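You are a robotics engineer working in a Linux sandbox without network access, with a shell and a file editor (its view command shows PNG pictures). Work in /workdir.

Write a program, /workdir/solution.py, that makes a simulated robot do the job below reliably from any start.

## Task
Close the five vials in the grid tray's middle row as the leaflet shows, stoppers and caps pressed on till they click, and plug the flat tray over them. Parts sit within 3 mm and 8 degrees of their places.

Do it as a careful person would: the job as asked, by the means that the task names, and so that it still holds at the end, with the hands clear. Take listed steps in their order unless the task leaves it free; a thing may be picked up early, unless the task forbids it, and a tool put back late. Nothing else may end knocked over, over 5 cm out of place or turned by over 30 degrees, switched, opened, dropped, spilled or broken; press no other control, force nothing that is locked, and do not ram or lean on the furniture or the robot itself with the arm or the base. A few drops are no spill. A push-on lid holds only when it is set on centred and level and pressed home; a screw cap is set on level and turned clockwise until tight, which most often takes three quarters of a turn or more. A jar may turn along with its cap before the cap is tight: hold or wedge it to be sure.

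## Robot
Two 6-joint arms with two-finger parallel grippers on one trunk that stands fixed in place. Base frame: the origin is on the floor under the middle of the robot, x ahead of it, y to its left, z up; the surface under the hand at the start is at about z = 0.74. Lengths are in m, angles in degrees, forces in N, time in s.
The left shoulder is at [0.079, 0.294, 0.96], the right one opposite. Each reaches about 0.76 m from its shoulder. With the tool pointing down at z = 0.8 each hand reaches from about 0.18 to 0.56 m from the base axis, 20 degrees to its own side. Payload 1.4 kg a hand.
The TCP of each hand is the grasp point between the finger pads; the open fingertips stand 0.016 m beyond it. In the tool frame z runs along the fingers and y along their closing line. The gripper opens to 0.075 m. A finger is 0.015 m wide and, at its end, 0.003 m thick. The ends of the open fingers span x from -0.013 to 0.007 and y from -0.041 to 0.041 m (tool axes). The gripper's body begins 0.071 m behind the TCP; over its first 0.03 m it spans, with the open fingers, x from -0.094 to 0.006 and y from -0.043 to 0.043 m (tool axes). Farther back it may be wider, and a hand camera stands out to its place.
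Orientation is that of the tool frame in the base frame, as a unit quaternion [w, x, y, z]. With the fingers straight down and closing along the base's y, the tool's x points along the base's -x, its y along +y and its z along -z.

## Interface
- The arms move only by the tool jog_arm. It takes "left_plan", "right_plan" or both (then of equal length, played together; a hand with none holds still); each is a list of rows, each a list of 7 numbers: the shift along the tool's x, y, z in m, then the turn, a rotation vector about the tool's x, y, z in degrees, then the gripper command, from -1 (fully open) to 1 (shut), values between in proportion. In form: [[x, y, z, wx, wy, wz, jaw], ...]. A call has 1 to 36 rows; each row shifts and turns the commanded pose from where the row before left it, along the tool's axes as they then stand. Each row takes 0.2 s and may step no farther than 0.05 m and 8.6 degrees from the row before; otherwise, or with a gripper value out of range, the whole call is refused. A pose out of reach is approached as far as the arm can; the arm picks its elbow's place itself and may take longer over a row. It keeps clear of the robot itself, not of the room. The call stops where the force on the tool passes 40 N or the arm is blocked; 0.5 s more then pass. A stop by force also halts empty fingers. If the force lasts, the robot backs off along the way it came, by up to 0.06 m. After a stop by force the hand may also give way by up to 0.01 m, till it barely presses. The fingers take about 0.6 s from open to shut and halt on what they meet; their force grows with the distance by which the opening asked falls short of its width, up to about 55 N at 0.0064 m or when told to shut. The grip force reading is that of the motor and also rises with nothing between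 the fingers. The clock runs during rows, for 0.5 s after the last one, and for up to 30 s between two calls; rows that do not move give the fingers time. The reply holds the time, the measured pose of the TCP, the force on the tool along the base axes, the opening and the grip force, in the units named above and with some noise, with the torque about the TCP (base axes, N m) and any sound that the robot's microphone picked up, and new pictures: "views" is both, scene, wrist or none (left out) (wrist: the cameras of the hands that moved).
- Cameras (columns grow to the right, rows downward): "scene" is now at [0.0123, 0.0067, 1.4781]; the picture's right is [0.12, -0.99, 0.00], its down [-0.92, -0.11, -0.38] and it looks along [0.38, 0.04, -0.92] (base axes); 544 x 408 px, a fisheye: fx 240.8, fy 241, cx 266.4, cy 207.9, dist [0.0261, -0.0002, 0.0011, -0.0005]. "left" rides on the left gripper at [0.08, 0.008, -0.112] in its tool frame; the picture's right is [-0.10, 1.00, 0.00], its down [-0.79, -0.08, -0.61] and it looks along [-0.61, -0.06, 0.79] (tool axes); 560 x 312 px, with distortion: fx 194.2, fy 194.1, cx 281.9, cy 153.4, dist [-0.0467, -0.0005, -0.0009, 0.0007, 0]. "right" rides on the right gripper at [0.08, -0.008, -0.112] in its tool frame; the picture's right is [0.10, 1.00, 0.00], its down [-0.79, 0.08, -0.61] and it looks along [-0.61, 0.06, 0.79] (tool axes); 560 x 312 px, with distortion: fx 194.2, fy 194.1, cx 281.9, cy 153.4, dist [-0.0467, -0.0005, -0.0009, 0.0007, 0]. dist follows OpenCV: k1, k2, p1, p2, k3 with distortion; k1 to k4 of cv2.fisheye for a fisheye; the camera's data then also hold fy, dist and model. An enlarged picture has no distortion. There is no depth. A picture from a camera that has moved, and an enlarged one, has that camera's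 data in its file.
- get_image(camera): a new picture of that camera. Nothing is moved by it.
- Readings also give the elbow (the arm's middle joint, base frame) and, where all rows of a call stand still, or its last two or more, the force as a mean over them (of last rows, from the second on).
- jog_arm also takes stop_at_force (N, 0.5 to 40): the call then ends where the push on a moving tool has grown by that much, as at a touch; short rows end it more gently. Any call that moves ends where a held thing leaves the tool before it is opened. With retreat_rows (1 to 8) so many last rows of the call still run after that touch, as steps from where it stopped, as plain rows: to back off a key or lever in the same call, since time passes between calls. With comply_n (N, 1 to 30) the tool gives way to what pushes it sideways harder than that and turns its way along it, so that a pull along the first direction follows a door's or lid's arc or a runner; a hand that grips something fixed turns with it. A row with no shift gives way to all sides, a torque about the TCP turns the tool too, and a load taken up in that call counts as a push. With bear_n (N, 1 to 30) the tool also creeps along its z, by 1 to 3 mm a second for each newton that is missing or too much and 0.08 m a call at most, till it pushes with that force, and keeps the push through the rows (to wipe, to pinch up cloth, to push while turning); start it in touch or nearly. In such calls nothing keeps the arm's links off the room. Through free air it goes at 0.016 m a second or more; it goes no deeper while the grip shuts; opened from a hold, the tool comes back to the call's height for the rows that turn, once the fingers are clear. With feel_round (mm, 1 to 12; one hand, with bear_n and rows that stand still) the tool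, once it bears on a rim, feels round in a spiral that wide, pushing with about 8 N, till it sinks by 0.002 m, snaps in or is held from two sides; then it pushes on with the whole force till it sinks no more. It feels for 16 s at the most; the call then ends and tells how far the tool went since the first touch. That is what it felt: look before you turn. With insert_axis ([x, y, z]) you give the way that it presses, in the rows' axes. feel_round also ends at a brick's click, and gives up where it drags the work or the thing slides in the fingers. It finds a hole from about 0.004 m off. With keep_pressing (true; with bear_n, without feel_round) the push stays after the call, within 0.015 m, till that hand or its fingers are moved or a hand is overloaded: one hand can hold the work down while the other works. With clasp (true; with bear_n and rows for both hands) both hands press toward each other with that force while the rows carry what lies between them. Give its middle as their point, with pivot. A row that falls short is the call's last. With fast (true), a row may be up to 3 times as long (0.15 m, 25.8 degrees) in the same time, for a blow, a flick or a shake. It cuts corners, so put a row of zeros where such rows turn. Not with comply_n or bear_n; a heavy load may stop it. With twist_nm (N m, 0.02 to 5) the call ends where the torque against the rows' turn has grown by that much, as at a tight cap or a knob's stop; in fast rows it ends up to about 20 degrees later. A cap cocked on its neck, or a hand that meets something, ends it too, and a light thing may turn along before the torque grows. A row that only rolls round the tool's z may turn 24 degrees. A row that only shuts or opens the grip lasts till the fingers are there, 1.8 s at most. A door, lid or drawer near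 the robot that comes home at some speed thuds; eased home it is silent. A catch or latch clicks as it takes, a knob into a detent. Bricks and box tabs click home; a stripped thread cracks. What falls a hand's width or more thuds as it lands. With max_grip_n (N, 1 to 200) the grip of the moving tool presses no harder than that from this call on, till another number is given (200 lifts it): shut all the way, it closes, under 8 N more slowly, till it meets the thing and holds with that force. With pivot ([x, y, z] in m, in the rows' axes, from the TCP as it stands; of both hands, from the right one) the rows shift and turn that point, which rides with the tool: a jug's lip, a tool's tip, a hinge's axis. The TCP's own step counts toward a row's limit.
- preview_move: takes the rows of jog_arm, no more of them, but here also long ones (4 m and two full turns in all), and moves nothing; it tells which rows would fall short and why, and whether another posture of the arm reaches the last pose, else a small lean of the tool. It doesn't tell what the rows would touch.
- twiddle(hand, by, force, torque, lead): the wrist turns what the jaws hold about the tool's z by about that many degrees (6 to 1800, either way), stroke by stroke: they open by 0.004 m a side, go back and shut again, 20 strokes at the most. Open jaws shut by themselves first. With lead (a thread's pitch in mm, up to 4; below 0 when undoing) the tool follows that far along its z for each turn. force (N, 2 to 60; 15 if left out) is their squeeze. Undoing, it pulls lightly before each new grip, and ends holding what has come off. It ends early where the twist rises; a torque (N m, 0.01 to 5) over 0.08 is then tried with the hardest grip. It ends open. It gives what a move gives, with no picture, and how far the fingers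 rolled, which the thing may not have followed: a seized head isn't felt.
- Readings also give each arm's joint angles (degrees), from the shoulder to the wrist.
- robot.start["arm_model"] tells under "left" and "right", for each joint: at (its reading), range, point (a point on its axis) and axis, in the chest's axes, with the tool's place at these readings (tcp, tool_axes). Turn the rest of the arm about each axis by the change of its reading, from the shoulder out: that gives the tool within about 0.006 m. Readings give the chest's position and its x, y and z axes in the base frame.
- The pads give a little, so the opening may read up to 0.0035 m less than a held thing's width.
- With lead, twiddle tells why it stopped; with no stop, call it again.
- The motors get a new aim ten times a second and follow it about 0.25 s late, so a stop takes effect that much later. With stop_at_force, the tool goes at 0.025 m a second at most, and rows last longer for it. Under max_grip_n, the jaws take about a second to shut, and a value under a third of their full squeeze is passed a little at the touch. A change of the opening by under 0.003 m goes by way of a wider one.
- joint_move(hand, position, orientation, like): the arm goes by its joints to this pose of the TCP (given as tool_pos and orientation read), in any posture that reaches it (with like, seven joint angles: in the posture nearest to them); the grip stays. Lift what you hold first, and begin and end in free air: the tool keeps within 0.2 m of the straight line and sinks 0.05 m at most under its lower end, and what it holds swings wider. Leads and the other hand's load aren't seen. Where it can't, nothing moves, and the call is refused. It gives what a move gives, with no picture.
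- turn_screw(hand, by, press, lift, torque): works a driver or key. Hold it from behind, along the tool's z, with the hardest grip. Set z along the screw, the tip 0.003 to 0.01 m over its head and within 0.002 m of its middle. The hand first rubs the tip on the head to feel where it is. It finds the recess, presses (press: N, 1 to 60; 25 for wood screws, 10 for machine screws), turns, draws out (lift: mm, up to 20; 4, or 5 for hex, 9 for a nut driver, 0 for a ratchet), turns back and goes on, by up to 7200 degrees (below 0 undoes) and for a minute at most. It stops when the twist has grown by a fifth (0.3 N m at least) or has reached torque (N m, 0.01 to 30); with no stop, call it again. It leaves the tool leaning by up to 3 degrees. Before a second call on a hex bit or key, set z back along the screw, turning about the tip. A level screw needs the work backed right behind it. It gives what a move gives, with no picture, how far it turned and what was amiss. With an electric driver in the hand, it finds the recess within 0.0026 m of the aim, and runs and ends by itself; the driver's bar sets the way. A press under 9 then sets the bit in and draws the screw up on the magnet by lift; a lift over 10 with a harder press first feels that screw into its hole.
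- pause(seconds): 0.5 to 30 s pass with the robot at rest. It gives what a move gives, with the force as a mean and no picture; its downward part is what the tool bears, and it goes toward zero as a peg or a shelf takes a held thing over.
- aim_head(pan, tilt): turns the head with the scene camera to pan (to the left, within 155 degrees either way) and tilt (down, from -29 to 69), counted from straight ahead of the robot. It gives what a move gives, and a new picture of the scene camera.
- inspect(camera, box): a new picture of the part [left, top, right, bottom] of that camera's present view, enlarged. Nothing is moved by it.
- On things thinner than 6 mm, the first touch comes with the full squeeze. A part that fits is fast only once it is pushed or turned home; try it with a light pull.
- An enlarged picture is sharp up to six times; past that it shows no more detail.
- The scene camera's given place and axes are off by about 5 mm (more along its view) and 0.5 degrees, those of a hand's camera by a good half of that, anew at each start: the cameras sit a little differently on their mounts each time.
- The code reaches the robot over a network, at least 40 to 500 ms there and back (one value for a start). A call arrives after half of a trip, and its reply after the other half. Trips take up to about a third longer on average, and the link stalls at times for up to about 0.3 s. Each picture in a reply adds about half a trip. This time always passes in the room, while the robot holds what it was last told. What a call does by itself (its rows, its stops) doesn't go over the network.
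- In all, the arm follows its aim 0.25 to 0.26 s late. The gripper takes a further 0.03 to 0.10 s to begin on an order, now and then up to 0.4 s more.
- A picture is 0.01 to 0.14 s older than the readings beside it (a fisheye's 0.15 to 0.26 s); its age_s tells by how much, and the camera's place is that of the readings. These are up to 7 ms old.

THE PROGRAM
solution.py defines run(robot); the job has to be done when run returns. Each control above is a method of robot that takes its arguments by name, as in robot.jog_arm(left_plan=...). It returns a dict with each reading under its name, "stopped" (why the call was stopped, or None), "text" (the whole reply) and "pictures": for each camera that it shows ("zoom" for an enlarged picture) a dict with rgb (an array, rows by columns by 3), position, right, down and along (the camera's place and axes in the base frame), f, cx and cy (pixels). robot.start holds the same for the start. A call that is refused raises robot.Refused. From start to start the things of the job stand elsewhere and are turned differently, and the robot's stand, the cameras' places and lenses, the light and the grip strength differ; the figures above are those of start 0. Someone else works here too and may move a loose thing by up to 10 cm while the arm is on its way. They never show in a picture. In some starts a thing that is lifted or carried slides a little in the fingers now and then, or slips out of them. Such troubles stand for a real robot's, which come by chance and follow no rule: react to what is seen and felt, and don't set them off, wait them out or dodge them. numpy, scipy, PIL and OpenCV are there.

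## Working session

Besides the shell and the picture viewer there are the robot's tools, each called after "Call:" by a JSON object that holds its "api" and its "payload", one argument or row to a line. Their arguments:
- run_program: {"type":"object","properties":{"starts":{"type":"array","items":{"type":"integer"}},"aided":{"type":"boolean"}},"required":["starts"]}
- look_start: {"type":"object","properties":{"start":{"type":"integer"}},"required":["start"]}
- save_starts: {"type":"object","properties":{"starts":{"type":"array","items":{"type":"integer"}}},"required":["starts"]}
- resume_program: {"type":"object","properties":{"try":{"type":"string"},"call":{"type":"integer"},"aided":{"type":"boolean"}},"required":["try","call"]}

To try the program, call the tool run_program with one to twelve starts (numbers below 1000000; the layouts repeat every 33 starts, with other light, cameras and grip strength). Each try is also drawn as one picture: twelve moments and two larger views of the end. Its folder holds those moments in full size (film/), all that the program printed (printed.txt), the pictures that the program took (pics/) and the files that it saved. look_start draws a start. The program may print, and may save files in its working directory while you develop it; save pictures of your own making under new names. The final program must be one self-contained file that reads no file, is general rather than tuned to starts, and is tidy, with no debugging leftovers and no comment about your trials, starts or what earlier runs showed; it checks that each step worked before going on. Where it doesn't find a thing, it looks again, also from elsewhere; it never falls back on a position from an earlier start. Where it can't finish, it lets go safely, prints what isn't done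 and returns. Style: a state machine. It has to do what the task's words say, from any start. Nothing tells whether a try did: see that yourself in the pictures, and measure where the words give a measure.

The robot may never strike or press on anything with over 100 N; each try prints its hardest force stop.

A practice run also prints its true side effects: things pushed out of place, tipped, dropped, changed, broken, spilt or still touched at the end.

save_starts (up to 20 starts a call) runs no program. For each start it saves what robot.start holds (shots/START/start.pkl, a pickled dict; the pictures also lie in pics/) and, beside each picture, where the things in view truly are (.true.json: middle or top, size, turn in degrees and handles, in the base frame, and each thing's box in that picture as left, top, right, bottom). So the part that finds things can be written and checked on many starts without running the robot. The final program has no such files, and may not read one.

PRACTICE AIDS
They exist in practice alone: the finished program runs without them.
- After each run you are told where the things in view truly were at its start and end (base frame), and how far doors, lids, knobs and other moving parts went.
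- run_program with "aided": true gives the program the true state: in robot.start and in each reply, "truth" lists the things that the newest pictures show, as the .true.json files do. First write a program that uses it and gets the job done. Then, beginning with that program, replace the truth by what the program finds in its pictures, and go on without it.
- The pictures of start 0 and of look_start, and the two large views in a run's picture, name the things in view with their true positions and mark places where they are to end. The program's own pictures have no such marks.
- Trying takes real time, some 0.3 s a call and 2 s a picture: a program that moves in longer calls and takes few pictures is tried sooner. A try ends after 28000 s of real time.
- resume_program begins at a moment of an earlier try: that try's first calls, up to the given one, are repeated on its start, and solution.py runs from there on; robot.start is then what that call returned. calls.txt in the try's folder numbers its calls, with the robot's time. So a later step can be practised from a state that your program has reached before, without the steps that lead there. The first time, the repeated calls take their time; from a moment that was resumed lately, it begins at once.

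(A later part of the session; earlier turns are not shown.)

```bash
cd /workdir && cat src/25_kinds.py src/27_survey.py
```

```text
# ---------------------------------------------------------------- the parts and their grips

Thing = namedtuple("Thing", "shape pose")


class Grips(namedtuple("Grips", "poses widths costs exits")):
    """Arrays: the tool's poses in the part's frame, the widths between the pads, how unwelcome each grip is,
    and the shifts, in the tool's frame, that take the open fingers off the part."""

    @staticmethod
    def of(poses, width, costs, way_off=0 * X):
        return Grips(poses, np.full(len(poses), width), np.zeros(len(poses)) + costs, way_off @ poses.R)

    def only(self, index):
        return Grips(*(each[index] for each in self))

    def __add__(self, other):
        return Grips(Pose.stack([self.poses, other.poses]), *joined([self[1:], other[1:]]))


def pinching(heading, pitch, depth):
    """Leaning poses of the tool whose pads reach `depth` below the origin."""
    pitches, index = np.unique(np.clip(wrap(pitch, np.pi), -30 * DEG, 50 * DEG), return_inverse=True)
    return leaning(heading, pitch) @ Pose(-np.array([pad_point(each, depth) for each in pitches])[index])


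def round_grips(width, height, depth):
    """Grips across a round part, at every slant to its axis; at some 25 degrees the camera shows it best."""
    slants = np.r_[-180:180:5, 42.5, 47.5] * DEG
    costs = np.minimum(((slants - 25 * DEG) / np.where(slants > 25 * DEG, 35 * DEG, 20 * DEG)) ** 2, 2)
    return Grips.of(pinching(0, slants, depth * MM) + Z * height * MM, width * MM, costs)


def cover_grips():
    """Grips on the rim, as one holds a plate, and across the cover, from either face."""
    along, depth, angle, roll = combinations(np.arange(-99, 100, 11) * MM, np.array([11, 15]) * MM,
                                             np.arange(20, 161, 10) * DEG, [-np.pi / 2, np.pi / 2])
    tips = np.c_[along, depth - 27 * MM, np.full(len(along), SLAB.centre[2])]
    grips = Grips.of(leaning(angle, np.pi / 2) @ spun(Z, roll) @ Pose([-MM, 0, -FINGER_TIP]) + tips, 16.5 * MM,
                     1.5 + (along / (70 * MM)) ** 2 + 0.5 * (depth < 13 * MM), -35 * MM * Y)
    along, pitch = combinations(np.arange(-75, 76, 15) * MM, np.arange(-30, 61, 5) * DEG)
    for face, depth in ((Pose(), 10 * MM), (spun(X, np.pi), 5 * MM)):
        grips += Grips.of(face @ pinching(0, pitch, depth) + (SLAB.centre + np.outer(along, X)), 54 * MM,
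                          (along / (40 * MM)) ** 2, face(35 * MM * Z))
    grips = grips.only(grips.poses.inverse(COVER.points)[..., 2].min(1) > -0.13)
    for width in np.unique(grips.widths):
        hand, some = hand_balls(width + FINGER_PLAY), grips.widths == width
        gaps = COVER.distance(grips.poses[some](hand[:, :3])) - hand[:, 3]
        grips.costs[some] += np.where(gaps.min(1) > 0, 3 * np.exp(-gaps[:, hand[:, 2] < -0.07].min(1) / (5 * MM)), np.inf)
    return grips.only(np.isfinite(grips.costs))


@dataclass(eq=False)
class Kind:
    """What the program knows of one kind of part. Heights are those of its foot over the tray's top."""
    name: str
    shape: Shape
    grips: Grips
    feature: object           # gives the picture values that fall across its outline
    contrast: float           # by at least this much
    entry: float              # the height at which it first meets its seat
    home: float               # the height at which it is home
    leeway: float             # how far short of home it is surely in its seat
    rests: tuple              # the tilts, in degrees, at which it rests; it is put down at the last only in need
    details: tuple = ()       # shapes whose outlines show within its own
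    hollows: tuple = ()       # and the darker ones that do so from below
    clicks: bool = False
    feet: tuple = ((0, 0, 0),)
    symmetry: int = 36
    squeeze: float = 30
    precision: float = 0.9 * MM

    @property
    def turns(self):
        return spun(Z, np.arange(self.symmetry) * 2 * np.pi / self.symmetry)

    def outline(self, eye, above=-np.inf):
        hollows = [shape.outline(eye) for shape in self.hollows if eye[2] < 0]
        points, normals = joined([shape.outline(eye) for shape in (self.shape, *self.details)]
                                 + [(points, -normals) for points, normals in hollows])
        return points[points[:, 2] > above], normals[points[:, 2] > above]

    def resting(self, tilt):
        """The part's pose on a surface at the origin, its middle over it."""
        pose = spun(X, tilt * DEG) @ Pose(-self.shape.centre)
        return pose + Z * -pose(self.shape.points)[:, 2].min()

    def way_out(self, tools, exits):
        """The shift that takes open fingers clear of the part: straight up, where the grip has no exit of its own."""
        return (tools.R @ exits[..., None])[..., 0] + Z * (4 * MM if exits.any() else self.shape.height / 2 + 18 * MM)


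VIALS = Kind("vial", VIAL, round_grips(24.8, 28.5, 7), colours, 0.03,
             entry=0, home=-16 * MM, leeway=5 * MM, rests=(0, 92), details=(VIAL_LIP, POWDER))
STOPPERS = Kind("stopper", STOPPER, round_grips(19, 11, 5), darkness, 0.05,
                entry=32 * MM, home=23 * MM, leeway=6.5 * MM, rests=(0, 69, 180), clicks=True)
CAPS = Kind("cap", CAP, round_grips(25.7, 9, 5.5), blueness, 0.06,
            entry=36 * MM, home=25.7 * MM, leeway=2.5 * MM, rests=(0, 90, 180), hollows=(CAP_MOUTH,), clicks=True)
COVERS = Kind("cover", COVER, cover_grips(), colours, 0.05,
              entry=0, home=-PIN_LENGTH, leeway=4.5 * MM, rests=(64, 90, 180, 0), feet=tuple(SOCKETS),
              symmetry=2, squeeze=200, precision=1.5 * MM)
SMALL_PARTS = (VIALS, STOPPERS, CAPS)


# ---------------------------------------------------------------- finding things on the table

WORKSPACE_MIDDLE = np.array([0.56, -0.03, TABLE])
WORKSPACE_HALF = np.array([0.41, 0.63])


def level_grid(middle, half, pace, height):
    """Points of a level grid; rows run along x, columns along y."""
    xs, ys = (np.arange(m - h, m + h, pace) for m, h in zip(middle, np.broadcast_to(half, 2)))
    return np.stack(np.broadcast_arrays(xs[:, None], ys, height), -1)


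def opened(mask, size):
    return cv2.morphologyEx(mask.astype(np.uint8), cv2.MORPH_OPEN, cv2.getStructuringElement(cv2.MORPH_ELLIPSE, (size, size)))


def hole_spots(view, near, radius):
    """Round dark spots of a hole's size on the level of the tray's top."""
    pace = 1.5 * MM
    grid = level_grid(near[:2], radius, pace, TRAY_TOP)
    white = whiteness(view.sample(grid))
    dark = opened(white < 0.82 * cv2.morphologyEx(white, cv2.MORPH_CLOSE, np.ones((27, 27))), 3)
    _, _, stats, middles = cv2.connectedComponentsWithStats(dark)
    area = stats[:, 4] * pace ** 2 / (np.pi * HOLE_RADIUS ** 2)
    fill = stats[:, 4] / stats[:, 2:4].max(1).clip(1) ** 2
    spots = middles[(area > 0.55) & (area < 1.6) & (fill > 0.55)]
    return grid[0, 0] + np.c_[spots[:, ::-1] * pace, np.zeros(len(spots))]


def tray_guesses(spots, expected, count=8):
    """The placements of the hole grid that explain most spots, each with its pairs (spot, hole)."""
    seen, model = spots[:, 0] + 1j * spots[:, 1], HOLES[:, 0] + 1j * HOLES[:, 1]
    guesses = []
    for a, b in itertools.permutations(seen, 2):
        factor = (b - a) / HOLE_PITCH
        if factor.imag < 0 or not 0.82 < abs(factor) < 1.2:
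            continue
        for middle in a - factor * model:
            gaps = abs(seen[:, None] - middle - factor * model)
            near = np.flatnonzero(gaps.min(1) < 10 * MM)
            score = (1 - gaps.min(1)[near] / (20 * MM)).sum() - 10 * abs(middle - complex(*expected[:2]))
            guesses.append((score, middle, np.angle(factor), near, gaps.argmin(1)[near]))
    kept = []
    for _, middle, angle, near, holes in sorted(guesses, key=lambda guess: -guess[0]):
        if len(near) < 4 or len(kept) == count:
            break
        pose = spun(Z, angle) + [middle.real, middle.imag, TRAY_TOP]
        if all(norm(pose(SOCKETS) - other(SOCKETS)).max() > 25 * MM for other, _, _ in kept):
            kept.append((pose, spots[near], HOLES[holes]))
    return kept


def find_tray(view, near, radius, spread):
    """The best match of the grid tray within `radius` of a point, or None."""
    matches, white = [], whiteness(view.rgb)
    for guess, spots, holes in tray_guesses(hole_spots(view, near, radius + 0.15), near):
        pixels = view.project(spots)
        step = robust_fit(lambda x: (view.project(guess.stepped(x)(holes)) - pixels).ravel(),
                          np.zeros(6), np.asarray(spread), 1.5, 6)
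        matches.append(match_edges(view, white, tray_outline, guess, spread,
                                   (3 * MM, 1.5 * MM, 0), 0.08, start=guess.stepped(step)))
    best = best_of(matches)
    return best if best.share > 0.45 and best.count > 70 else None


class TableMap(View):
    """Pictures from one place, redrawn as if the camera looked straight down; later ones replace earlier ones."""
    PACE = 1.25 * MM
    ON_TABLE = np.array([0.03, 0.03, 1e-4, 1e-3, 1e-3, 0.2])

    def __init__(self, views, middle, half):
        grid = level_grid(middle, half, self.PACE, TABLE)
        rgb, seen = views[0].sample(grid), views[0].shows(views[0].project(grid))
        coarse = rgb.copy()
        for view in views[1:]:
            part = view.shows(view.project(grid))
            fine = view.sample(grid)[part]
            rgb[part] = fine * np.median((coarse[part][::7] + 1) / (fine[::7] + 1), 0)
        eye = views[0].pose.p
        cy, cx, f = (eye - grid[0, 0]) / self.PACE + [0.5, 0.5, 0]
        super().__init__({"rgb": rgb, "f": f, "cx": cx, "cy": cy, "position": eye, "right": Y, "down": X, "along": -Z})
        self.grid = grid
        self.clear &= seen
        self.compare_with_table()

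    def compare_with_table(self):
        """Gives each pixel its colour relative to the bare table near it, and marks what is not table."""
        logs = np.log(cv2.GaussianBlur(self.rgb, (0, 0), 0.8) + 8)
        green = (logs[..., 1] - logs[..., 0] > 0.08) & (logs[..., 1] > logs[..., 2] - 0.1) & (self.clear > 0)
        table = np.median(logs[green][::11], 0) if green.sum() > 500 else np.zeros(3)
        for _ in range(2):
            self.light = (logs - table)[..., 1]
            self.red, _, self.blue = np.moveaxis(logs - table, 2, 0) - self.light
            bare = (np.hypot(self.red, self.blue) < 0.12) & (self.light > -0.6) & (self.clear > 0)
            sums = cv2.resize(np.dstack([logs, bare]) * bare[..., None], None, fx=1 / 8, fy=1 / 8, interpolation=cv2.INTER_AREA)
            sums = cv2.GaussianBlur(sums, (0, 0), 5) + 0.01 * sums.mean((0, 1)) + 1e-9
            table = cv2.resize(sums[..., :3] / sums[..., 3:], bare.shape[::-1])
        self.bare = opened(bare, 3) > 0
        self.top = np.zeros_like(self.clear)
        for patch in sorted(self.patches(opened(bare, 9), 0.01), key=len)[-1:]:
            cv2.fillConvexPoly(self.top, cv2.convexHull(patch.astype(np.int32)), 1)

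    def patches(self, mask, least, most=np.inf):
        """Pixels of the connected parts of a mask whose areas lie between the bounds."""
        _, labels, stats, _ = cv2.connectedComponentsWithStats(mask.astype(np.uint8) & self.clear)
        return [np.argwhere(labels[top:top + height, left:left + width] == label)[:, ::-1] + [left, top]
                for label, (left, top, width, height, area) in enumerate(stats)
                if label and least < area * self.PACE ** 2 < most]

    def stains(self, image, cover):
        """At how many points the cover's slab is darker than elsewhere along it, with no post before it."""
        eye, face = cover.inverse(self.pose.p), level_grid((0, 0), (0.129, 0.019), 2 * MM, SLAB.centre[2])
        shades = self.value(image, cover(face))
        spots = face[shades < np.median(shades, 0) - 0.4]
        hidden = [post.blocks[-1].beside(spots, eye) < 3 * MM for post in POSTS if eye[2] < SLAB.centre[2]]
        return len(spots) - np.sum(hidden)

    def fit_cover(self, image, middle, lengthwise, tilt):
        """Its size gives its height but roughly, so it is put on the table if it is near; a likely pose counts more."""
        alone, level = abs(tilt) in COVERS.rests, TABLE + 2.5 * MM * (tilt == 0)
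        guess = lengthwise @ COVERS.resting(tilt) + Z * level
        face = np.r_[guess(SLAB.centre)[:2], guess(SLAB.points)[:, 2].max() - 6 * MM]
        pose, share, count = match_edges(self, image, cover_outline, guess + (self.on_level(middle, face[2]) - face),
                                         [0.03, 0.03, 5 * MM, 0.015 if alone else 0.1, 0.04, 0.1],
                                         (10 * MM, 5 * MM, 3 * MM, 0, 0), 0.15, lengthwise.R, centre=SLAB.centre)
        count /= 1 + self.stains(image, pose) / 100
        gap, sight = pose(COVER.points)[:, 2].min() - level, pose(SLAB.centre) - self.pose.p
        if abs(gap) > 16 * MM:
            return Match(pose, share, 0.6 * count * (gap > 0))
        return Match(pose + sight * -gap / sight[2], share, count * (1.2 if alone else 1))

    def find_cover(self, white):
        """Tries the cover at every roll on every long white patch."""
        image, matches = greyness(self.rgb) + self.light, []
        bright = (self.light + self.red > white - 0.25) & (self.blue > -0.4) & ~self.bare
        for patch in self.patches(opened(bright, 5) & self.top, 15e-4, 0.03):
            middle, sides, angle = cv2.minAreaRect(patch.astype(np.float32))
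            if max(sides) * self.PACE > 0.2:
                lengthwise = spun(Z, -angle * DEG + (np.pi / 2 if sides[0] > sides[1] else 0))
                matches += [self.fit_cover(image, middle, lengthwise, tilt) for tilt in (-64, 64, *range(-165, 181, 15))]
        return best_of(match for match in matches if match.share > 0.4 and match.count).pose

    def find_stand(self, cover):
        """The cover's stand: under the cover, or wherever much is left unexplained."""
        image = greyness(self.rgb)
        rest = cv2.distanceTransform(1 - opened(~self.bare & self.clear & self.top, 7), cv2.DIST_L2, 3) * self.PACE
        places = self.grid[::3, ::3][(opened(~self.bare, 25) & self.top & (rest < 45 * MM))[::3, ::3] > 0]
        guesses = seek(self, image, STAND.outline, Pose(places[:1]), places - places[0], 5 * MM, 0.05) if len(places) else []
        if cover is not None:
            beneath = Pose([[*cover(SLAB.centre)[:2], TABLE]])
            guesses += seek(self, image, STAND.outline, beneath, disc(np.eye(3), 30 * MM, 3 * MM), 4 * MM, 0.05)
        matches = [match_edges(self, image, STAND.outline, guess, self.ON_TABLE / 3, (6 * MM, 3 * MM, 0), 0.12)
                   for guess in guesses]
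        return best_of(match for match in matches if match.share > 0.4 and match.count > 20).pose

    def value(self, image, points):
        at = np.clip(self.project(points) + 0.5, 0, self.size - 1).astype(int)
        return image[at[..., 1], at[..., 0]]

    def spots(self, kind, largest=1.0):
        """The middles of the patches that have the colour of a small part and, up to that factor, its size."""
        grey = (abs(self.red - 0.26) < 0.13) & (abs(self.blue - 0.09) < 0.17)
        mask, least, most = {CAPS: (self.blue > 0.45, 350, 1000), VIALS: (grey & (self.light > -0.08), 170, 800),
                             STOPPERS: (grey & (self.light < -0.5), 170, 520)}[kind]
        mask = opened(mask & self.clear, 7) & cv2.dilate(self.top, np.ones((9, 9)))
        return [patch.mean(0) for patch in self.patches(mask, least * MM ** 2 / largest, most * MM ** 2 * largest)]

    def find_parts(self):
        """The small parts that stand upright on the table."""
        things = []
        for kind, height in ((CAPS, 7 * MM), (VIALS, 13 * MM), (STOPPERS, 9 * MM)):
            image = kind.feature(self.rgb)
            for spot in self.spots(kind):
                match = match_edges(self, image, kind.shape.outline, Pose(self.on_level(spot, TABLE + height) - Z * height),
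                                    self.ON_TABLE * [1, 1, 1, 1, 1, 1e-3], (4 * MM, 0), 2 * kind.contrast)
                if match.share > 0.57:
                    things.append(Thing(kind.shape, match.pose))
                    self.hide(*things[-1], 3)
        return things

    def find_clutter(self):
        """Upright cylinders round all that is neither table nor a known thing, and tall boxes for the large."""
        things, eye = [], self.pose.p
        for patch in self.patches(opened(~self.bare & self.clear & self.top, 7), 2.5e-4):
            points = self.on_level(patch, TABLE)
            frame = spun(Z, bearing(points.mean(0) - eye)) + [*eye[:2], TABLE]
            local = frame.inverse(points)
            (near, right, _), (far, left, _) = local.min(0), local.max(0)
            radius = (left - right) / 2
            if radius < 55 * MM:
                height = max(1.3 * (far - near - 2 * radius) / far * (eye[2] - TABLE), 10 * MM) + 6 * MM
                block = Block((radius / MM + 2, 0), (radius / MM + 2, height / MM))
                things.append(Thing(Shape(block), frame @ Pose([near + radius, left - radius, 0])))
            else:
                half = np.ptp(points, axis=0) / 2
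                block = Block((1, 0), (1, min(2 * half.max() / MM, 280)), half=half[:2] / MM)
                things.append(Thing(Shape(block), Pose(points.min(0) + half)))
        return things


def find_leaflet(view, tray):
    """The board that stands behind the tray, or None."""
    image = whiteness(view.rgb)
    guesses = spun(Z, both_ways(15 * DEG, 3 * DEG)) @ LEAFLET_LEAN + [tray.p[0] + 0.13, tray.p[1], TABLE]
    guess = seek(view, image, LEAFLET.outline, guesses, disc(np.eye(3), 0.22, 7 * MM), 9 * MM, 0.05)[0]
    match = match_edges(view, image, LEAFLET.outline, guess, TableMap.ON_TABLE, (20 * MM, 10 * MM, 0), 0.08)
    return match.pose if match.share > 0.35 else None


class Head:
    """The head camera, which looks down on the table."""

    def __init__(self, robot):
        self.robot, self.whole, self.pose = robot, None, None

    def overview(self, pan):
        """The whole picture, and enlarged tiles of the table."""
        self.whole = View(self.robot.aim_head(pan=pan, tilt=66)["pictures"]["scene"])
        self.pose = self.whole.pose
        return [self.whole] + [self.look_at(WORKSPACE_MIDDLE + [x, y, 0], 0.21)
                               for x in (-0.19, 0.12) for y in (0.36, 0.01, -0.34)]

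    def look_at(self, point, radius):
        reply = self.robot.inspect(camera="scene", box=self.whole.box_around(point, radius))
        return View(reply["pictures"]["zoom"], self.pose)

    def look_over(self, tray):
        return self.look_at(tray(Z * 50 * MM), 0.175)

    def register(self, tray):
        """Corrects the camera's pose by the grid tray, which now holds all its vials."""
        view = self.look_over(tray)
        view.hide(CLOSED_ROW, tray)
        self.pose = tray @ sight_tray(view, tray).inverse @ view.pose


class Scene:
    """What stands on the table, as the head camera shows it. `stacks` counts the parts on each of the five seats."""

    def __init__(self, views, stacks):
        self.map = chart = TableMap(views, WORKSPACE_MIDDLE, WORKSPACE_HALF)
        self.things = [Thing(TRUNK, Pose())]
        match = find_tray(chart, WORKSPACE_MIDDLE, 0.25, chart.ON_TABLE)
        if match is None:
            raise Trouble("the grid tray is not to be seen")
        self.tray = match.pose
        self.white = np.median(chart.value(chart.light + chart.red, self.tray((HOLES[1:5] + HOLES[5:9]) / 2)))
        self.add(TRAY, self.tray)
        for seat in np.flatnonzero(stacks):
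            self.add(CLOSED_VIAL, self.tray @ Pose(HOLES[seat]))
        views[0].hide(TRAY, self.tray, 0)
        self.add(LEAFLET, find_leaflet(views[0], self.tray), 4)
        cover = chart.find_cover(self.white)
        self.add(COVER, cover)
        self.add(STAND, chart.find_stand(cover))
        self.things += chart.find_parts()
        self.things += chart.find_clutter()

    def add(self, shape, pose, border=2):
        if pose is not None:
            self.things.append(Thing(shape, pose))
            self.map.hide(shape, pose, border)

    def loose(self, kind):
        return [thing.pose for thing in self.things if thing.shape is kind.shape]

    def hiding_places(self, kind):
        """Where a part may be: where one was seen, at patches of its colour, on the grid tray, or elsewhere on the table."""
        spots = [self.map.on_level(spot, TABLE) for spot in self.map.spots(kind, 2.5)] if kind in SMALL_PARTS else []
        y, x = combinations(np.linspace(0.36, -0.36, 5), [-0.22, -0.08, 0.06])
        return [*(pose.p for pose in self.loose(kind)), *(spot for spot in spots if norm(spot - self.tray.p) < 0.45),
                *self.tray(SOCKETS / 2), *np.c_[x, y, 0 * x + TABLE - TRAY_TOP] + self.tray.p]

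    def replace(self, shape, pose):
        """Puts a part in the place of whatever loose thing was taken to be there."""
        sure, inside = {TRAY, STAND, COVER, CLOSED_VIAL} - {shape}, pose(shape.balls[:, :3])
        self.things = [Thing(shape, pose)] + [thing for thing in self.things if thing.shape in sure
                                              or thing.shape.distance(thing.pose.inverse(inside)).min() > 3 * MM]

    def without(self, point):
        """All things but the part that stands at that point, or the vial under it."""
        return [thing for thing in self.things
                if norm(thing.pose(Z * 25 * MM * (thing.shape is CLOSED_VIAL)) - point) > 4 * MM or thing.shape is STAND]
```

```bash
cd /workdir && cat src/40_planning.py src/50_handling.py
```

```text
# ---------------------------------------------------------------- routes and grips

ROOMY = 60 * MM
GRAZE = 3 * MM
HOVER = 55 * MM


def clearance(balls, things, most=ROOMY):
    """The least gap, up to `most`, between each set of balls and the things."""
    centres, radii = balls[..., :3], balls[..., 3]
    low, high = (centres - radii[..., None]).min(1) - most, (centres + radii[..., None]).max(1) + most
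    gaps = np.full(len(balls), most)
    for shape, pose in things:
        corners = pose(shape.points)
        near = ((low < corners.max(0)) & (high > corners.min(0))).all(1)
        gaps[near] = np.minimum(gaps[near], (shape.distance(pose.inverse(centres[near])) - radii[near]).min(1))
    return gaps


def headroom(balls):
    return (balls[..., 2] - balls[..., 3]).min(1) - TABLE


def raised(arm, angles, level):
    """The angles that have the tool at least at that level, and no nearer the arm's base than need be."""
    tool = arm.model.tool(angles)
    pulls = np.outer(np.r_[0:0.2:0.015, 0:-0.1:-0.02], unit((arm.base - tool.p) * [1, 1, 0]))
    options = arm.model.solve(tool + pulls + Z * max(level - tool.p[2], 0))
    return next(iter(options[slack(options) >= min(slack(angles) - 1e-3, 0)]), angles)


def find_route(arm, goal, things, hand, margin):
    """The lowest way to `goal` that keeps `margin` from all things but near its ends, else the one that is least tight."""
    ends, routes = (arm.angles, arm.angles_for(goal)), []
    levels = TABLE + np.array([0, 0.09, 0.12, 0.15, 0.19, 0.25, 0.33])
    detours = ((0, 0), (0.3, 0), (0, 0.05), (0, -0.05), (0.6, 0))
    for (lift, swing), level, inward in itertools.product(detours, levels, (0, 0.25)):
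        first, last = (raised(arm, end + [swing, 0, 0, 0, 0, 0], level) for end in ends)
        middles = np.linspace(first, last, 5)[1:4] if lift else np.array([first + last]) / 2
        middles = (middles + [0, -inward - lift, inward, 0, 0, 0]).clip(LOWEST_ANGLES, HIGHEST_ANGLES)
        corners = np.array([ends[0], first, *(raised(arm, middle, level) for middle in middles), last, ends[1]])
        angles = np.concatenate([np.linspace(a, b, 2 + int(abs(b - a).max() / DEG)) for a, b in zip(corners, corners[1:])])
        balls = arm.model.balls(angles, hand)
        way = np.r_[0, np.cumsum(norm(np.diff(balls[..., :3], axis=0)).max(1))]
        gaps = np.minimum(clearance(balls, things), headroom(balls))
        wanted = np.minimum(margin, np.minimum(gaps[0] + 0.2 * way, gaps[-1] + 0.2 * (way[-1] - way)))
        routes.append(((wanted - gaps).max(), angles, way, gaps))
        if routes[-1][0] < 2 * MM:
            break
    _, angles, way, gaps = min(routes, key=lambda route: route[0])
    if gaps.min() < min(0, gaps[0], gaps[-1]) - 2 * MM:
        raise Trouble(f"there is no free way for the {arm.side} arm")
    paces = np.clip(0.55 * minimum_filter1d(gaps, 7), 7 * MM, 30 * MM)
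    rows = np.r_[0, np.cumsum(np.diff(way) / paces[1:])]
    marks = np.linspace(0, rows[-1], 2 + int(rows[-1]))[1:]
    return [(each, 45 * MM) for each in np.stack([np.interp(marks, rows, joint) for joint in angles.T], 1)]


def travel(arm, goal, things, load=NO_LOAD, margin=22 * MM, rest=2):
    hand = np.r_[hand_balls(max(arm.opening, arm.asked_opening)), load]
    arm.follow(find_route(arm, goal, things, hand, margin), rest)


def parking_pose(arm, things, load):
    """The pose nearest the arm's own place, out of the head's sight, in which its load touches nothing."""
    out, roll = combinations([0, 0.05, 0.1], both_ways(90 * DEG, 15 * DEG))
    tools = arm.park @ spun(Z, roll) + np.outer(out, unit(arm.park.p - arm.base))
    return tools[clearance(placed(tools, load), things).argmax()]


def lookouts(arm, points, things, margin, random):
    """Joint angles, of many kinds, at which the hand is in free air and its camera has most of the points in sight."""
    count, middle = 4000, points.mean(0)
    heading, pitch, roll = random.uniform([-50, 0, -75], [50, 70, 75], (count, 3)).T * DEG
    tools = leaning(bearing(middle - arm.base) + heading, pitch) @ spun(Z, roll)
    tools += middle - (tools @ arm.mount @ Pose(random.uniform([-0.08, -0.09, 0.16], [0.08, 0.02, 0.3], (count, 3)))).p
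    angles = arm.model.solve(tools)
    tools, angles = tools[slack(angles) > 5 * DEG], angles[slack(angles) > 5 * DEG]
    view = View(arm.lens, arm.mount)
    for slab in finger_slabs(FULLY_OPEN, MM):
        view.mask(slab)
    balls = arm.model.balls(angles, hand_balls(FULLY_OPEN))
    return angles[(view.shows(view.project(tools.inverse(points))).mean(1) > 0.8)
                  & (unit(tools(arm.mount.p) - middle)[:, 2] > 0.45)
                  & (np.minimum(clearance(balls, things), headroom(balls)) >= margin)]


def is_hidden(arm, tools, targets, things):
    """For each pose of the tool, whether the things hide its target from the hand's camera."""
    sight = np.linspace(tools(arm.mount.p), targets, 20, axis=1)[:, 2:-2]
    return clearance(np.insert(sight, 3, 4 * MM, axis=2), things, MM) < 0


def awkwardness(arm, tools, targets, opening, things):
    """Grows as the joints near their ends, as the hand nears the things, and where these hide the targets;
    infinite where a pose cannot be taken."""
    costs, hand = np.full(len(tools), np.inf), hand_balls(opening)
    angles = arm.model.solve(tools)
    able = np.flatnonzero(slack(angles) > 0)
    balls = arm.model.balls(angles[able], hand)
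    able, balls = able[headroom(balls) > 0], balls[headroom(balls) > 0]
    gaps = np.minimum(clearance(balls, things, 25 * MM), headroom(balls[:, np.flatnonzero(hand[:, 2] < -30 * MM)]))
    able, gaps = able[gaps > -GRAZE], gaps[gaps > -GRAZE]
    costs[able] = (6 * np.exp(-gaps / (5 * MM)) + 12 * (gaps < 0) + 3 * np.exp(-slack(angles[able]) / (8 * DEG))
                   + 8 * is_hidden(arm, tools[able], targets[able], things))
    return costs


def pressing_pose(arm, tip, target, things):
    """An easy pose, not far from the present one, that has the tip of the closed fingers at the target."""
    tools = leaning(*combinations(np.arange(-120, 121, 5) * DEG, np.arange(10, 51, 2.5) * DEG)) @ Pose(-tip) + target
    costs = awkwardness(arm, tools, tools.p, 0, things) + 6 * norm(arm.pose.step_to(tools)[:, 3:])
    costs[slack(arm.model.solve(tools + Z * -30 * MM)) < 0] = np.inf
    if not np.isfinite(costs.min()):
        raise Trouble(f"the {arm.side} arm cannot press there")
    return tools[costs.argmin()]


# A pose of a part, and where that is. For each arm and grip: the cost, and the best of the part's like poses.
Stop = namedtuple("Stop", "place costs parts")
# Who takes the part, from where and how; then where it goes: to a seat, given by its number, or to one of two others.
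Plan = namedtuple("Plan", "cost arm part grip target place")
ON_TABLE, IN_THE_AIR = "table", "air"
NO_PLAN = Plan(np.inf, None, None, None, None, None)


class Planner:
    """Chooses arm and grip for parts of one kind; where no single grip will do, by way of the table or the other hand."""
    EASY = 7.0

    def __init__(self, scene, kind, seats, arms, troubles, regrips):
        self.scene, self.kind, self.seats, self.arms, self.grips = scene, kind, seats, arms, kind.grips
        self.random = np.random.default_rng(troubles + 100 * (regrips // 3))
        self.noise, self.regrip_cost = 0.5 * troubles, 3.0 + regrips

    def stop(self, pose, things, place=ON_TABLE, allowed=True):
        grips, parts = self.grips, pose @ self.kind.turns
        tools = parts[None] @ grips.poses[:, None]
        tips, way_out = tools(FINGER_TIP * Z), self.kind.way_out(tools, grips.exits[:, None])
        costs = np.where(allowed, self.noise * self.random.random((len(self.arms), len(grips.poses), len(parts))), np.inf)
        lifted = tools + Z * {ON_TABLE: 40 * MM, IN_THE_AIR: 0}.get(place, HOVER - self.kind.home)
        for arm, own in zip(self.arms, costs):
            own[slack(arm.model.solve(lifted)) < -2 * DEG] = np.inf
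            for each, width in itertools.product((tools, tools + way_out), np.unique(grips.widths)):
                some = np.isfinite(own) & (grips.widths == width)[:, None]
                own[some] += awkwardness(arm, each[some], tips[some], width + FINGER_PLAY, things) / 2
        return Stop(place, costs.min(2), parts[costs.argmin(2)])

    def seat_stops(self):
        poses = self.scene.tray @ Pose(HOLES + Z * self.kind.home)
        return [self.stop(poses[seat], self.scene.without(poses.p[seat]), seat) for seat in self.seats]

    def offer(self, arm, part, grip, things):
        """The stop at which the other arm takes the part from this one."""
        body = arm.body(part @ grip.poses, grip.widths + FINGER_PLAY)
        return self.stop(part, things + [body], IN_THE_AIR, [[[each is not arm]] for each in self.arms])

    def leg(self, take, give, onward=0.0):
        """The best plan in which one arm keeps one grip."""
        costs = take.costs + self.grips.costs + give.costs + onward
        best = arm, grip = np.unravel_index(costs.argmin(), costs.shape)
        return Plan(costs[best], self.arms[arm], take.parts[best], self.grips.only(grip), give.parts[best], give.place)

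    def free_places(self, things, tilts):
        """Random poses in which the part could lie on the table; for the cover, also poses on its stand."""
        count, chart, rests = 3000, self.scene.map, Pose.stack([self.kind.resting(tilt) for tilt in tilts])
        poses = spun(Z, self.random.uniform(0, 2 * np.pi, count)) @ rests[self.random.integers(len(rests), size=count)]
        poses += self.random.uniform([0.25, -0.4, TABLE], [0.62, 0.4, TABLE], (count, 3))
        balls = placed(poses, self.kind.shape.balls)
        on_table = chart.value(cv2.erode(chart.top, np.ones((61, 61))), balls[..., :3] * [1, 1, 0] + Z * TABLE).all(1)
        stands = [pose @ COVER_ON_STAND for shape, pose in things if shape is STAND and self.kind is COVERS]
        return [*poses[on_table][clearance(balls[on_table], things, 20 * MM) >= 20 * MM][:60],
                *(pose @ Pose(X * self.random.uniform(-15, 15) * MM) for pose in stands)]

    def hand_overs(self, take, onward, things):
        """Plans that hold the cover out for the other hand, in random poses between the arms."""
        for *middle, yaw, roll in self.random.uniform([0.33, -0.1, 0.88, 0, 0], [0.5, 0.1, 0.98, 7, 7], (60, 5)):
            pose = spun(Z, yaw) @ spun(X, roll) @ Pose(-SLAB.centre) + middle
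            plan = self.leg(take, self.stop(pose, things, IN_THE_AIR, np.isfinite(take.costs)[..., None]))
            if np.isfinite(plan.cost) and clearance(placed(pose[None], COVER.balls), things) > 40 * MM:
                offer = self.offer(plan.arm, plan.target, plan.grip, things)
                yield plan._replace(cost=plan.cost + self.regrip_cost + (offer.costs + self.grips.costs + onward).min())

    def first_leg(self, plan, take, give, things):
        """The given plan or, if that is awkward and they are better, the first of several legs."""
        stops = []
        for patience in range(5):
            if plan.cost < self.EASY + 2.5 * patience:
                break
            tilts = self.kind.rests if patience > 1 and np.isinf(plan.cost) else self.kind.rests[:-1]
            stops += [self.stop(pose, things) for pose in self.free_places(things, tilts)]
            costs, onward = np.reshape([stop.costs for stop in stops], (-1, *give.costs.shape)), give.costs
            for _ in range(3):
                values = (costs + self.grips.costs + onward).min((1, 2), initial=100) + self.regrip_cost
                onward = np.minimum(onward, (costs + values[:, None, None]).min(0, initial=np.inf))
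            others = self.hand_overs(take, onward, things) if self.kind is COVERS else ()
            plan = min([plan, *map(partial(self.leg, take), stops, values), *others], key=lambda each: each.cost)
        if not np.isfinite(plan.cost):
            raise Trouble(f"no way is found to move the {self.kind.name}")
        return plan

    def fetch(self, parts):
        """The next move, given the loose parts' poses."""
        takes, gives = [self.stop(pose, self.scene.without(pose.p)) for pose in parts], self.seat_stops()
        plans = [[self.leg(take, give) for give in gives] for take in takes]
        costs = np.array([[plan.cost for plan in row] for row in plans]).clip(0, 2 * self.EASY)
        costs += [[min(take.costs.min(), 20) / 100] for take in takes]
        part, seat = min(zip(*linear_sum_assignment(costs)), key=costs.__getitem__)
        return self.first_leg(plans[part][seat], takes[part], gives[seat], self.scene.without(parts[part].p))

    def take_over(self, arm, grip):
        """The other arm's move with the part that this one holds out."""
        take, give = self.offer(arm, arm.pose @ grip.poses.inverse, grip, self.scene.things), self.seat_stops()[0]
        return self.first_leg(self.leg(take, give), take, give, self.scene.things)

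    def put_away(self, arm, grip, may_keep):
        """The way to a new grip on the part that the arm holds or, if that is very awkward, to a seat in the old one."""
        self.grips += grip.only(None)
        give = self.seat_stops()[0]
        take = Stop(None, np.full(give.costs.shape, np.inf), give.parts)
        take.costs[self.arms.index(arm), -1] = 0
        return self.first_leg(self.leg(take, give, 12 if may_keep else np.inf), take, give, self.scene.things)


# ---------------------------------------------------------------- close work

FINE = 0.5 * MM
LIGHT_PUSH = 3.0


def sight_tray(view, guess):
    spread = [0.03, 0.03, 0.02, 0.03, 0.03, 0.1]
    image, guesses = whiteness(view.rgb), guess + np.outer(both_ways(9 * MM, 3 * MM), Z)
    start = seek(view, image, tray_outline, guesses, disc(np.eye(3), 15 * MM, 2 * MM), 2 * MM, 0.03)[0]
    match = match_edges(view, image, tray_outline, start, spread, (3 * MM, 1.5 * MM, 0, 0), 0.08)
    if match.share < 0.7:
        match = best_of([match, find_tray(view, guess.p, 0.15, spread) or match])
    if match.share < 0.45:
        raise Trouble("the grid tray is not where it was seen")
    return match.pose


def close_view(arm, kind, pose, radius):
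    return arm.look_at(pose(kind.shape.centre), 0.9 * kind.shape.size + radius + MM)


def seek_part(view, kind, guesses, radius, above=-np.inf, pace=FINE):
    """The guesses, the likeliest first, each moved by `radius` at most; only what is `above` that height counts."""
    return seek(view, kind.feature(view.rgb), partial(kind.outline, above=above), guesses,
                disc(view.pose.R, radius, pace), pace, kind.contrast)


def fit_part(view, image, kind, guesses, spread, axes=np.eye(3), above=-np.inf):
    return best_of(match_edges(view, image, partial(kind.outline, above=above), guess, spread,
                               (1.4 * FINE, FINE, 0.6 * FINE), kind.contrast, axes, centre=kind.shape.centre)
                   for guess in guesses)


def fit_resting(view, kind, guess, radius):
    """The best match of a small part that rests in the way of the guess, within `radius` of it."""
    guesses = seek_part(view, kind, guess + np.outer(both_ways(12 * MM, 3 * MM), unit(guess.p - view.pose.p)), radius)
    return fit_part(view, kind.feature(view.rgb), kind, guesses,
                    [0.02, 0.02, 0.012, 0.01, 0.01, 1e-4 + np.sin(guess.tilt) ** 4])


def fit_any_rest(view, kind, guess, radius):
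    """The same for a part that may have fallen over; it is taken to rest otherwise only if that fits clearly better."""
    match, others = fit_resting(view, kind, guess, radius), []
    for tilt in kind.rests:
        poses = kind.turns @ spun(X, tilt * DEG) @ Pose(-kind.shape.centre) + guess(kind.shape.centre)
        if tilt % 180 == 0:
            others.append(fit_resting(view, kind, poses[0], radius))
        elif match.share < 0.8:
            others += [fit_resting(view, kind, pose, 4 * MM) for pose in seek_part(view, kind, poses, radius, pace=MM)]
    other = best_of(each for each in others if not is_alike(each.pose, guess))
    return other if other.merit > 1.08 * match.merit else match


def is_alike(pose, other):
    return pose.axis @ other.axis > np.cos(20 * DEG)


def sight_resting(arm, kind, guess, radius, fit=fit_resting):
    if kind is COVERS:
        return sight_cover(arm.look(), guess, arm.pose.p, Z, [2 * MM, 3 * MM, 3 * MM, 0.04, 0.02, 0.02])
    match = fit(close_view(arm, kind, guess, radius), kind, guess, radius)
    if match.share < 0.5:
        raise Trouble(f"the {kind.name} is not where it was seen")
    return match.pose


def look_for(arm, kind, place, scene):
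    """The pose of a loose part that the hand's camera finds round the place, or None."""
    chart = TableMap([arm.look()], place, 0.12 + kind.shape.size)
    chart.top = scene.map.value(scene.map.top, chart.grid)
    for thing in scene.things:
        if thing.shape in (LEAFLET, COVER, CLOSED_VIAL) or thing.shape is TRAY and kind in (VIALS, COVERS):
            chart.hide(*thing, 5)
    if kind is COVERS:
        return chart.find_cover(scene.white)
    for spot in chart.spots(kind, 3):
        on_tray = TRAY.distance(scene.tray.inverse(chart.on_level(spot, TRAY_TOP + 7 * MM))) < 10 * MM
        guess = Pose(chart.on_level(spot, (TRAY_TOP if on_tray else TABLE) + 9 * MM) - kind.shape.centre)
        match = fit_any_rest(close_view(arm, kind, guess, 18 * MM), kind, guess, 18 * MM)
        if match.share > (0.6 if kind is VIALS else 0.78):
            return match.pose
    return None


def sight_held(arm, kind, held):
    """The part's pose in the tool's frame; it turns most easily about the pads' closing line."""
    view = close_view(arm, kind, arm.pose @ held, 5 * MM)
    middle = view.tool @ Pose(held(kind.shape.centre))
    along = unit(middle.p - view.pose.p)
    across = unit(np.cross(along, view.tool.R[:, 0]))
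    guesses = middle @ spun(Y, both_ways(24 * DEG, 2 * DEG)) @ middle.inverse @ view.tool @ held
    match = fit_part(view, colours(view.rgb), kind, [guesses[0], seek_part(view, kind, guesses, 5 * MM)[0]],
                     [0.01, 0.002, 0.0015, 0.005, 0.05, 0.005], np.c_[np.cross(across, along), across, along])
    return view.tool.inverse @ match.pose if match.share > 0.45 else held


def sight_seated(arm, kind, seat):
    """How far the part is from home, or None if it is not to be seen there."""
    view = close_view(arm, kind, seat, 6 * MM)
    above = (kind.entry - kind.home if kind in (VIALS, STOPPERS) else 0) - MM
    match = fit_part(view, kind.feature(view.rgb), kind, seek_part(view, kind, seat[None], 6 * MM, above),
                     [0.003, 0.003, 0.015, 0.05, 0.05, 1e-4], above=above)
    return norm(match.pose(kind.shape.centre) - seat(kind.shape.centre)) if match.share > 0.4 else None


def shows_stopper(view, cap, hole):
    """Whether a dark stopper is to be seen over that hole of the white tray, beneath the lifted cap."""
    view.hide(CAP, cap, 0)
    rings = hole(np.array([circle(48) * 8 * MM + Z * (STOPPERS.home + 11 * MM), circle(48) * 21 * MM]))
    (stopper, tray), seen = view.sample(rings)[..., 1], view.shows(view.project(rings[0]))
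    return not seen.any() or np.median(stopper[seen]) < 0.5 * np.percentile(tray, 80)


def sight_cover(view, guess, near, free_axis, spread):
    """The cover's pose. The spread holds at the point `near`, for its length, for `free_axis` and square to both."""
    image, pivot = colours(view.rgb), Pose(guess(COVER.nearest(guess.inverse(near))))
    third = unit(np.cross(guess.R @ [1, 0, 0.01], free_axis))
    angle, roll = combinations(both_ways(min(3 * spread[4], 24 * DEG), DEG), both_ways(3 * spread[3], 4 * DEG))
    rolled = guess @ Pose(SLAB.centre) @ spun(X, roll) @ Pose(-SLAB.centre)
    starts = seek(view, image, hollow_cover_outline, pivot @ spun(free_axis, angle) @ pivot.inverse @ rolled,
                  disc(view.pose.R, 18 * MM, 1.5 * MM), 1.5 * MM, COVERS.contrast)
    match = best_of(match_edges(view, image, hollow_cover_outline, guess, spread, (3 * MM, 1.5 * MM, 0, 0), COVERS.contrast,
                                np.c_[np.cross(free_axis, third), free_axis, third], start, guess.inverse(pivot.p))
                    for start in [guess] + starts[:12])
    if match.share < 0.5:
        raise Trouble("the cover is not where it should be")
    return match.pose


def sight_held_cover(view, tool, held):
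    """The cover's pose in the tool's frame; it turns most easily about the pads' closing line."""
    return tool.inverse @ sight_cover(view, tool @ held, tool.p, tool.R[:, 1], [4 * MM, 1.2 * MM, 4 * MM, 0.14, 0.3, 0.008])


def follow_tray(view, tray):
    """The grid tray's place on the table, from the little of it that the picture may show."""
    view.hide(CLOSED_ROW, tray)
    if view.shows(drawn(view, tray_outline, tray)[1]).sum() < 30:
        return tray
    match = match_edges(view, whiteness(view.rgb), tray_outline, tray, TableMap.ON_TABLE / 5, (4 * MM, 2 * MM, 0), 0.08)
    if match.share < 0.4:
        raise Trouble("the grid tray has been moved")
    return match.pose


def is_held(arm, grip):
    return -5 * MM < arm.opening - grip.widths < 3 * MM


def approach(kind, plan, things, blind=False):
    """Brings the open fingers near a part; gives the part's pose as the hand's camera sees it from there."""
    tool = plan.part @ plan.grip.poses
    plan.arm.asked_opening = plan.grip.widths + FINGER_PLAY
    travel(plan.arm, tool + kind.way_out(tool, plan.grip.exits), things, rest=4)
    return plan.part if blind else sight_resting(plan.arm, kind, plan.part, 14 * MM, fit_any_rest)


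def grasp(kind, plan, part, blind=False):
    """Closes the fingers on the part, guided by the hand's camera; gives the part's pose in the tool's frame."""
    arm, grip, pads = plan.arm, plan.grip.poses, Z * 10 * MM
    way_out = kind.way_out(part @ grip, plan.grip.exits)
    try:
        for share in (0.8, 0.5):
            arm.settle(part @ grip + share * way_out, (1.5 + 2.5 * abs(unit(way_out))) * MM, pads, 4)
        arm.slide(part @ grip + 0.15 * way_out, rest=2)
        if kind in SMALL_PARTS and not blind:
            part = sight_resting(arm, kind, part, 4 * MM)
        arm.settle(part @ grip, kind.precision, pads, 10)
        arm.grip(0, kind.squeeze)
        if not is_held(arm, plan.grip):
            raise Trouble(f"the fingers have not closed on the {kind.name}")
    except Trouble:
        let_go(arm, kind, plan.grip)
        raise
    held = arm.pose.inverse @ part
    return held + Y * -held(grip(pads))[1]


def let_go(arm, kind, grip):
    arm.asked_opening = max(arm.opening + 8 * MM, grip.widths + FINGER_PLAY - 4 * MM * (kind in SMALL_PARTS))
    arm.relax(rest=3)
    arm.nudge(kind.way_out(arm.pose, grip.exits))


def lower(arm, goal, point, touch, push):
    """Lowers a point of the tool toward its place at `goal` till it presses with `push`, or till there is a click.

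    More than `touch` above that place it should be in free air, so the force that is read there is the joints' friction.
    A level hand gives way at the wrist, and is steered back. A stretched arm skids, a millimetre or so for each newton.
    """
    friction, steering = 2.0, 0.3 * Z if goal.axis[2] < -0.3 else 0.4
    for _ in range(45):
        miss = goal(point) - arm.pose(point)
        free = -miss[2] > touch
        if free:
            friction = np.clip(arm.force[2], friction, 4)
        load = max(arm.force[2] - friction, norm(miss[:2]) / MM * (miss[2] > -MM))
        if arm.snapped or load > push + 3 * free or miss[2] > 12 * MM:
            return
        step = arm.give(point, -Z) if load > LIGHT_PUSH else np.r_[-2 * MM * Z, 0, 0, 0]
        arm.nudge(step + arm.step_at(point, 0.5 * miss * [1, 1, 0], steering * arm.pose.step_to(goal)[3:]), rest=0)


def work_in(arm, goal, point):
    """Stirs pins that rest in their funnels till they sink."""
    for _ in range(3):
        if (arm.pose(point) - goal(point))[2] > 2 * MM:
            arm.drive([(arm.aim + shift, 6 * MM) for shift in (*circle(8) * 4 * MM, 0 * X)])
            lower(arm, goal + (arm.pose(point) - goal(point)) * [1, 1, 0], point, np.inf, LIGHT_PUSH + 1)
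```

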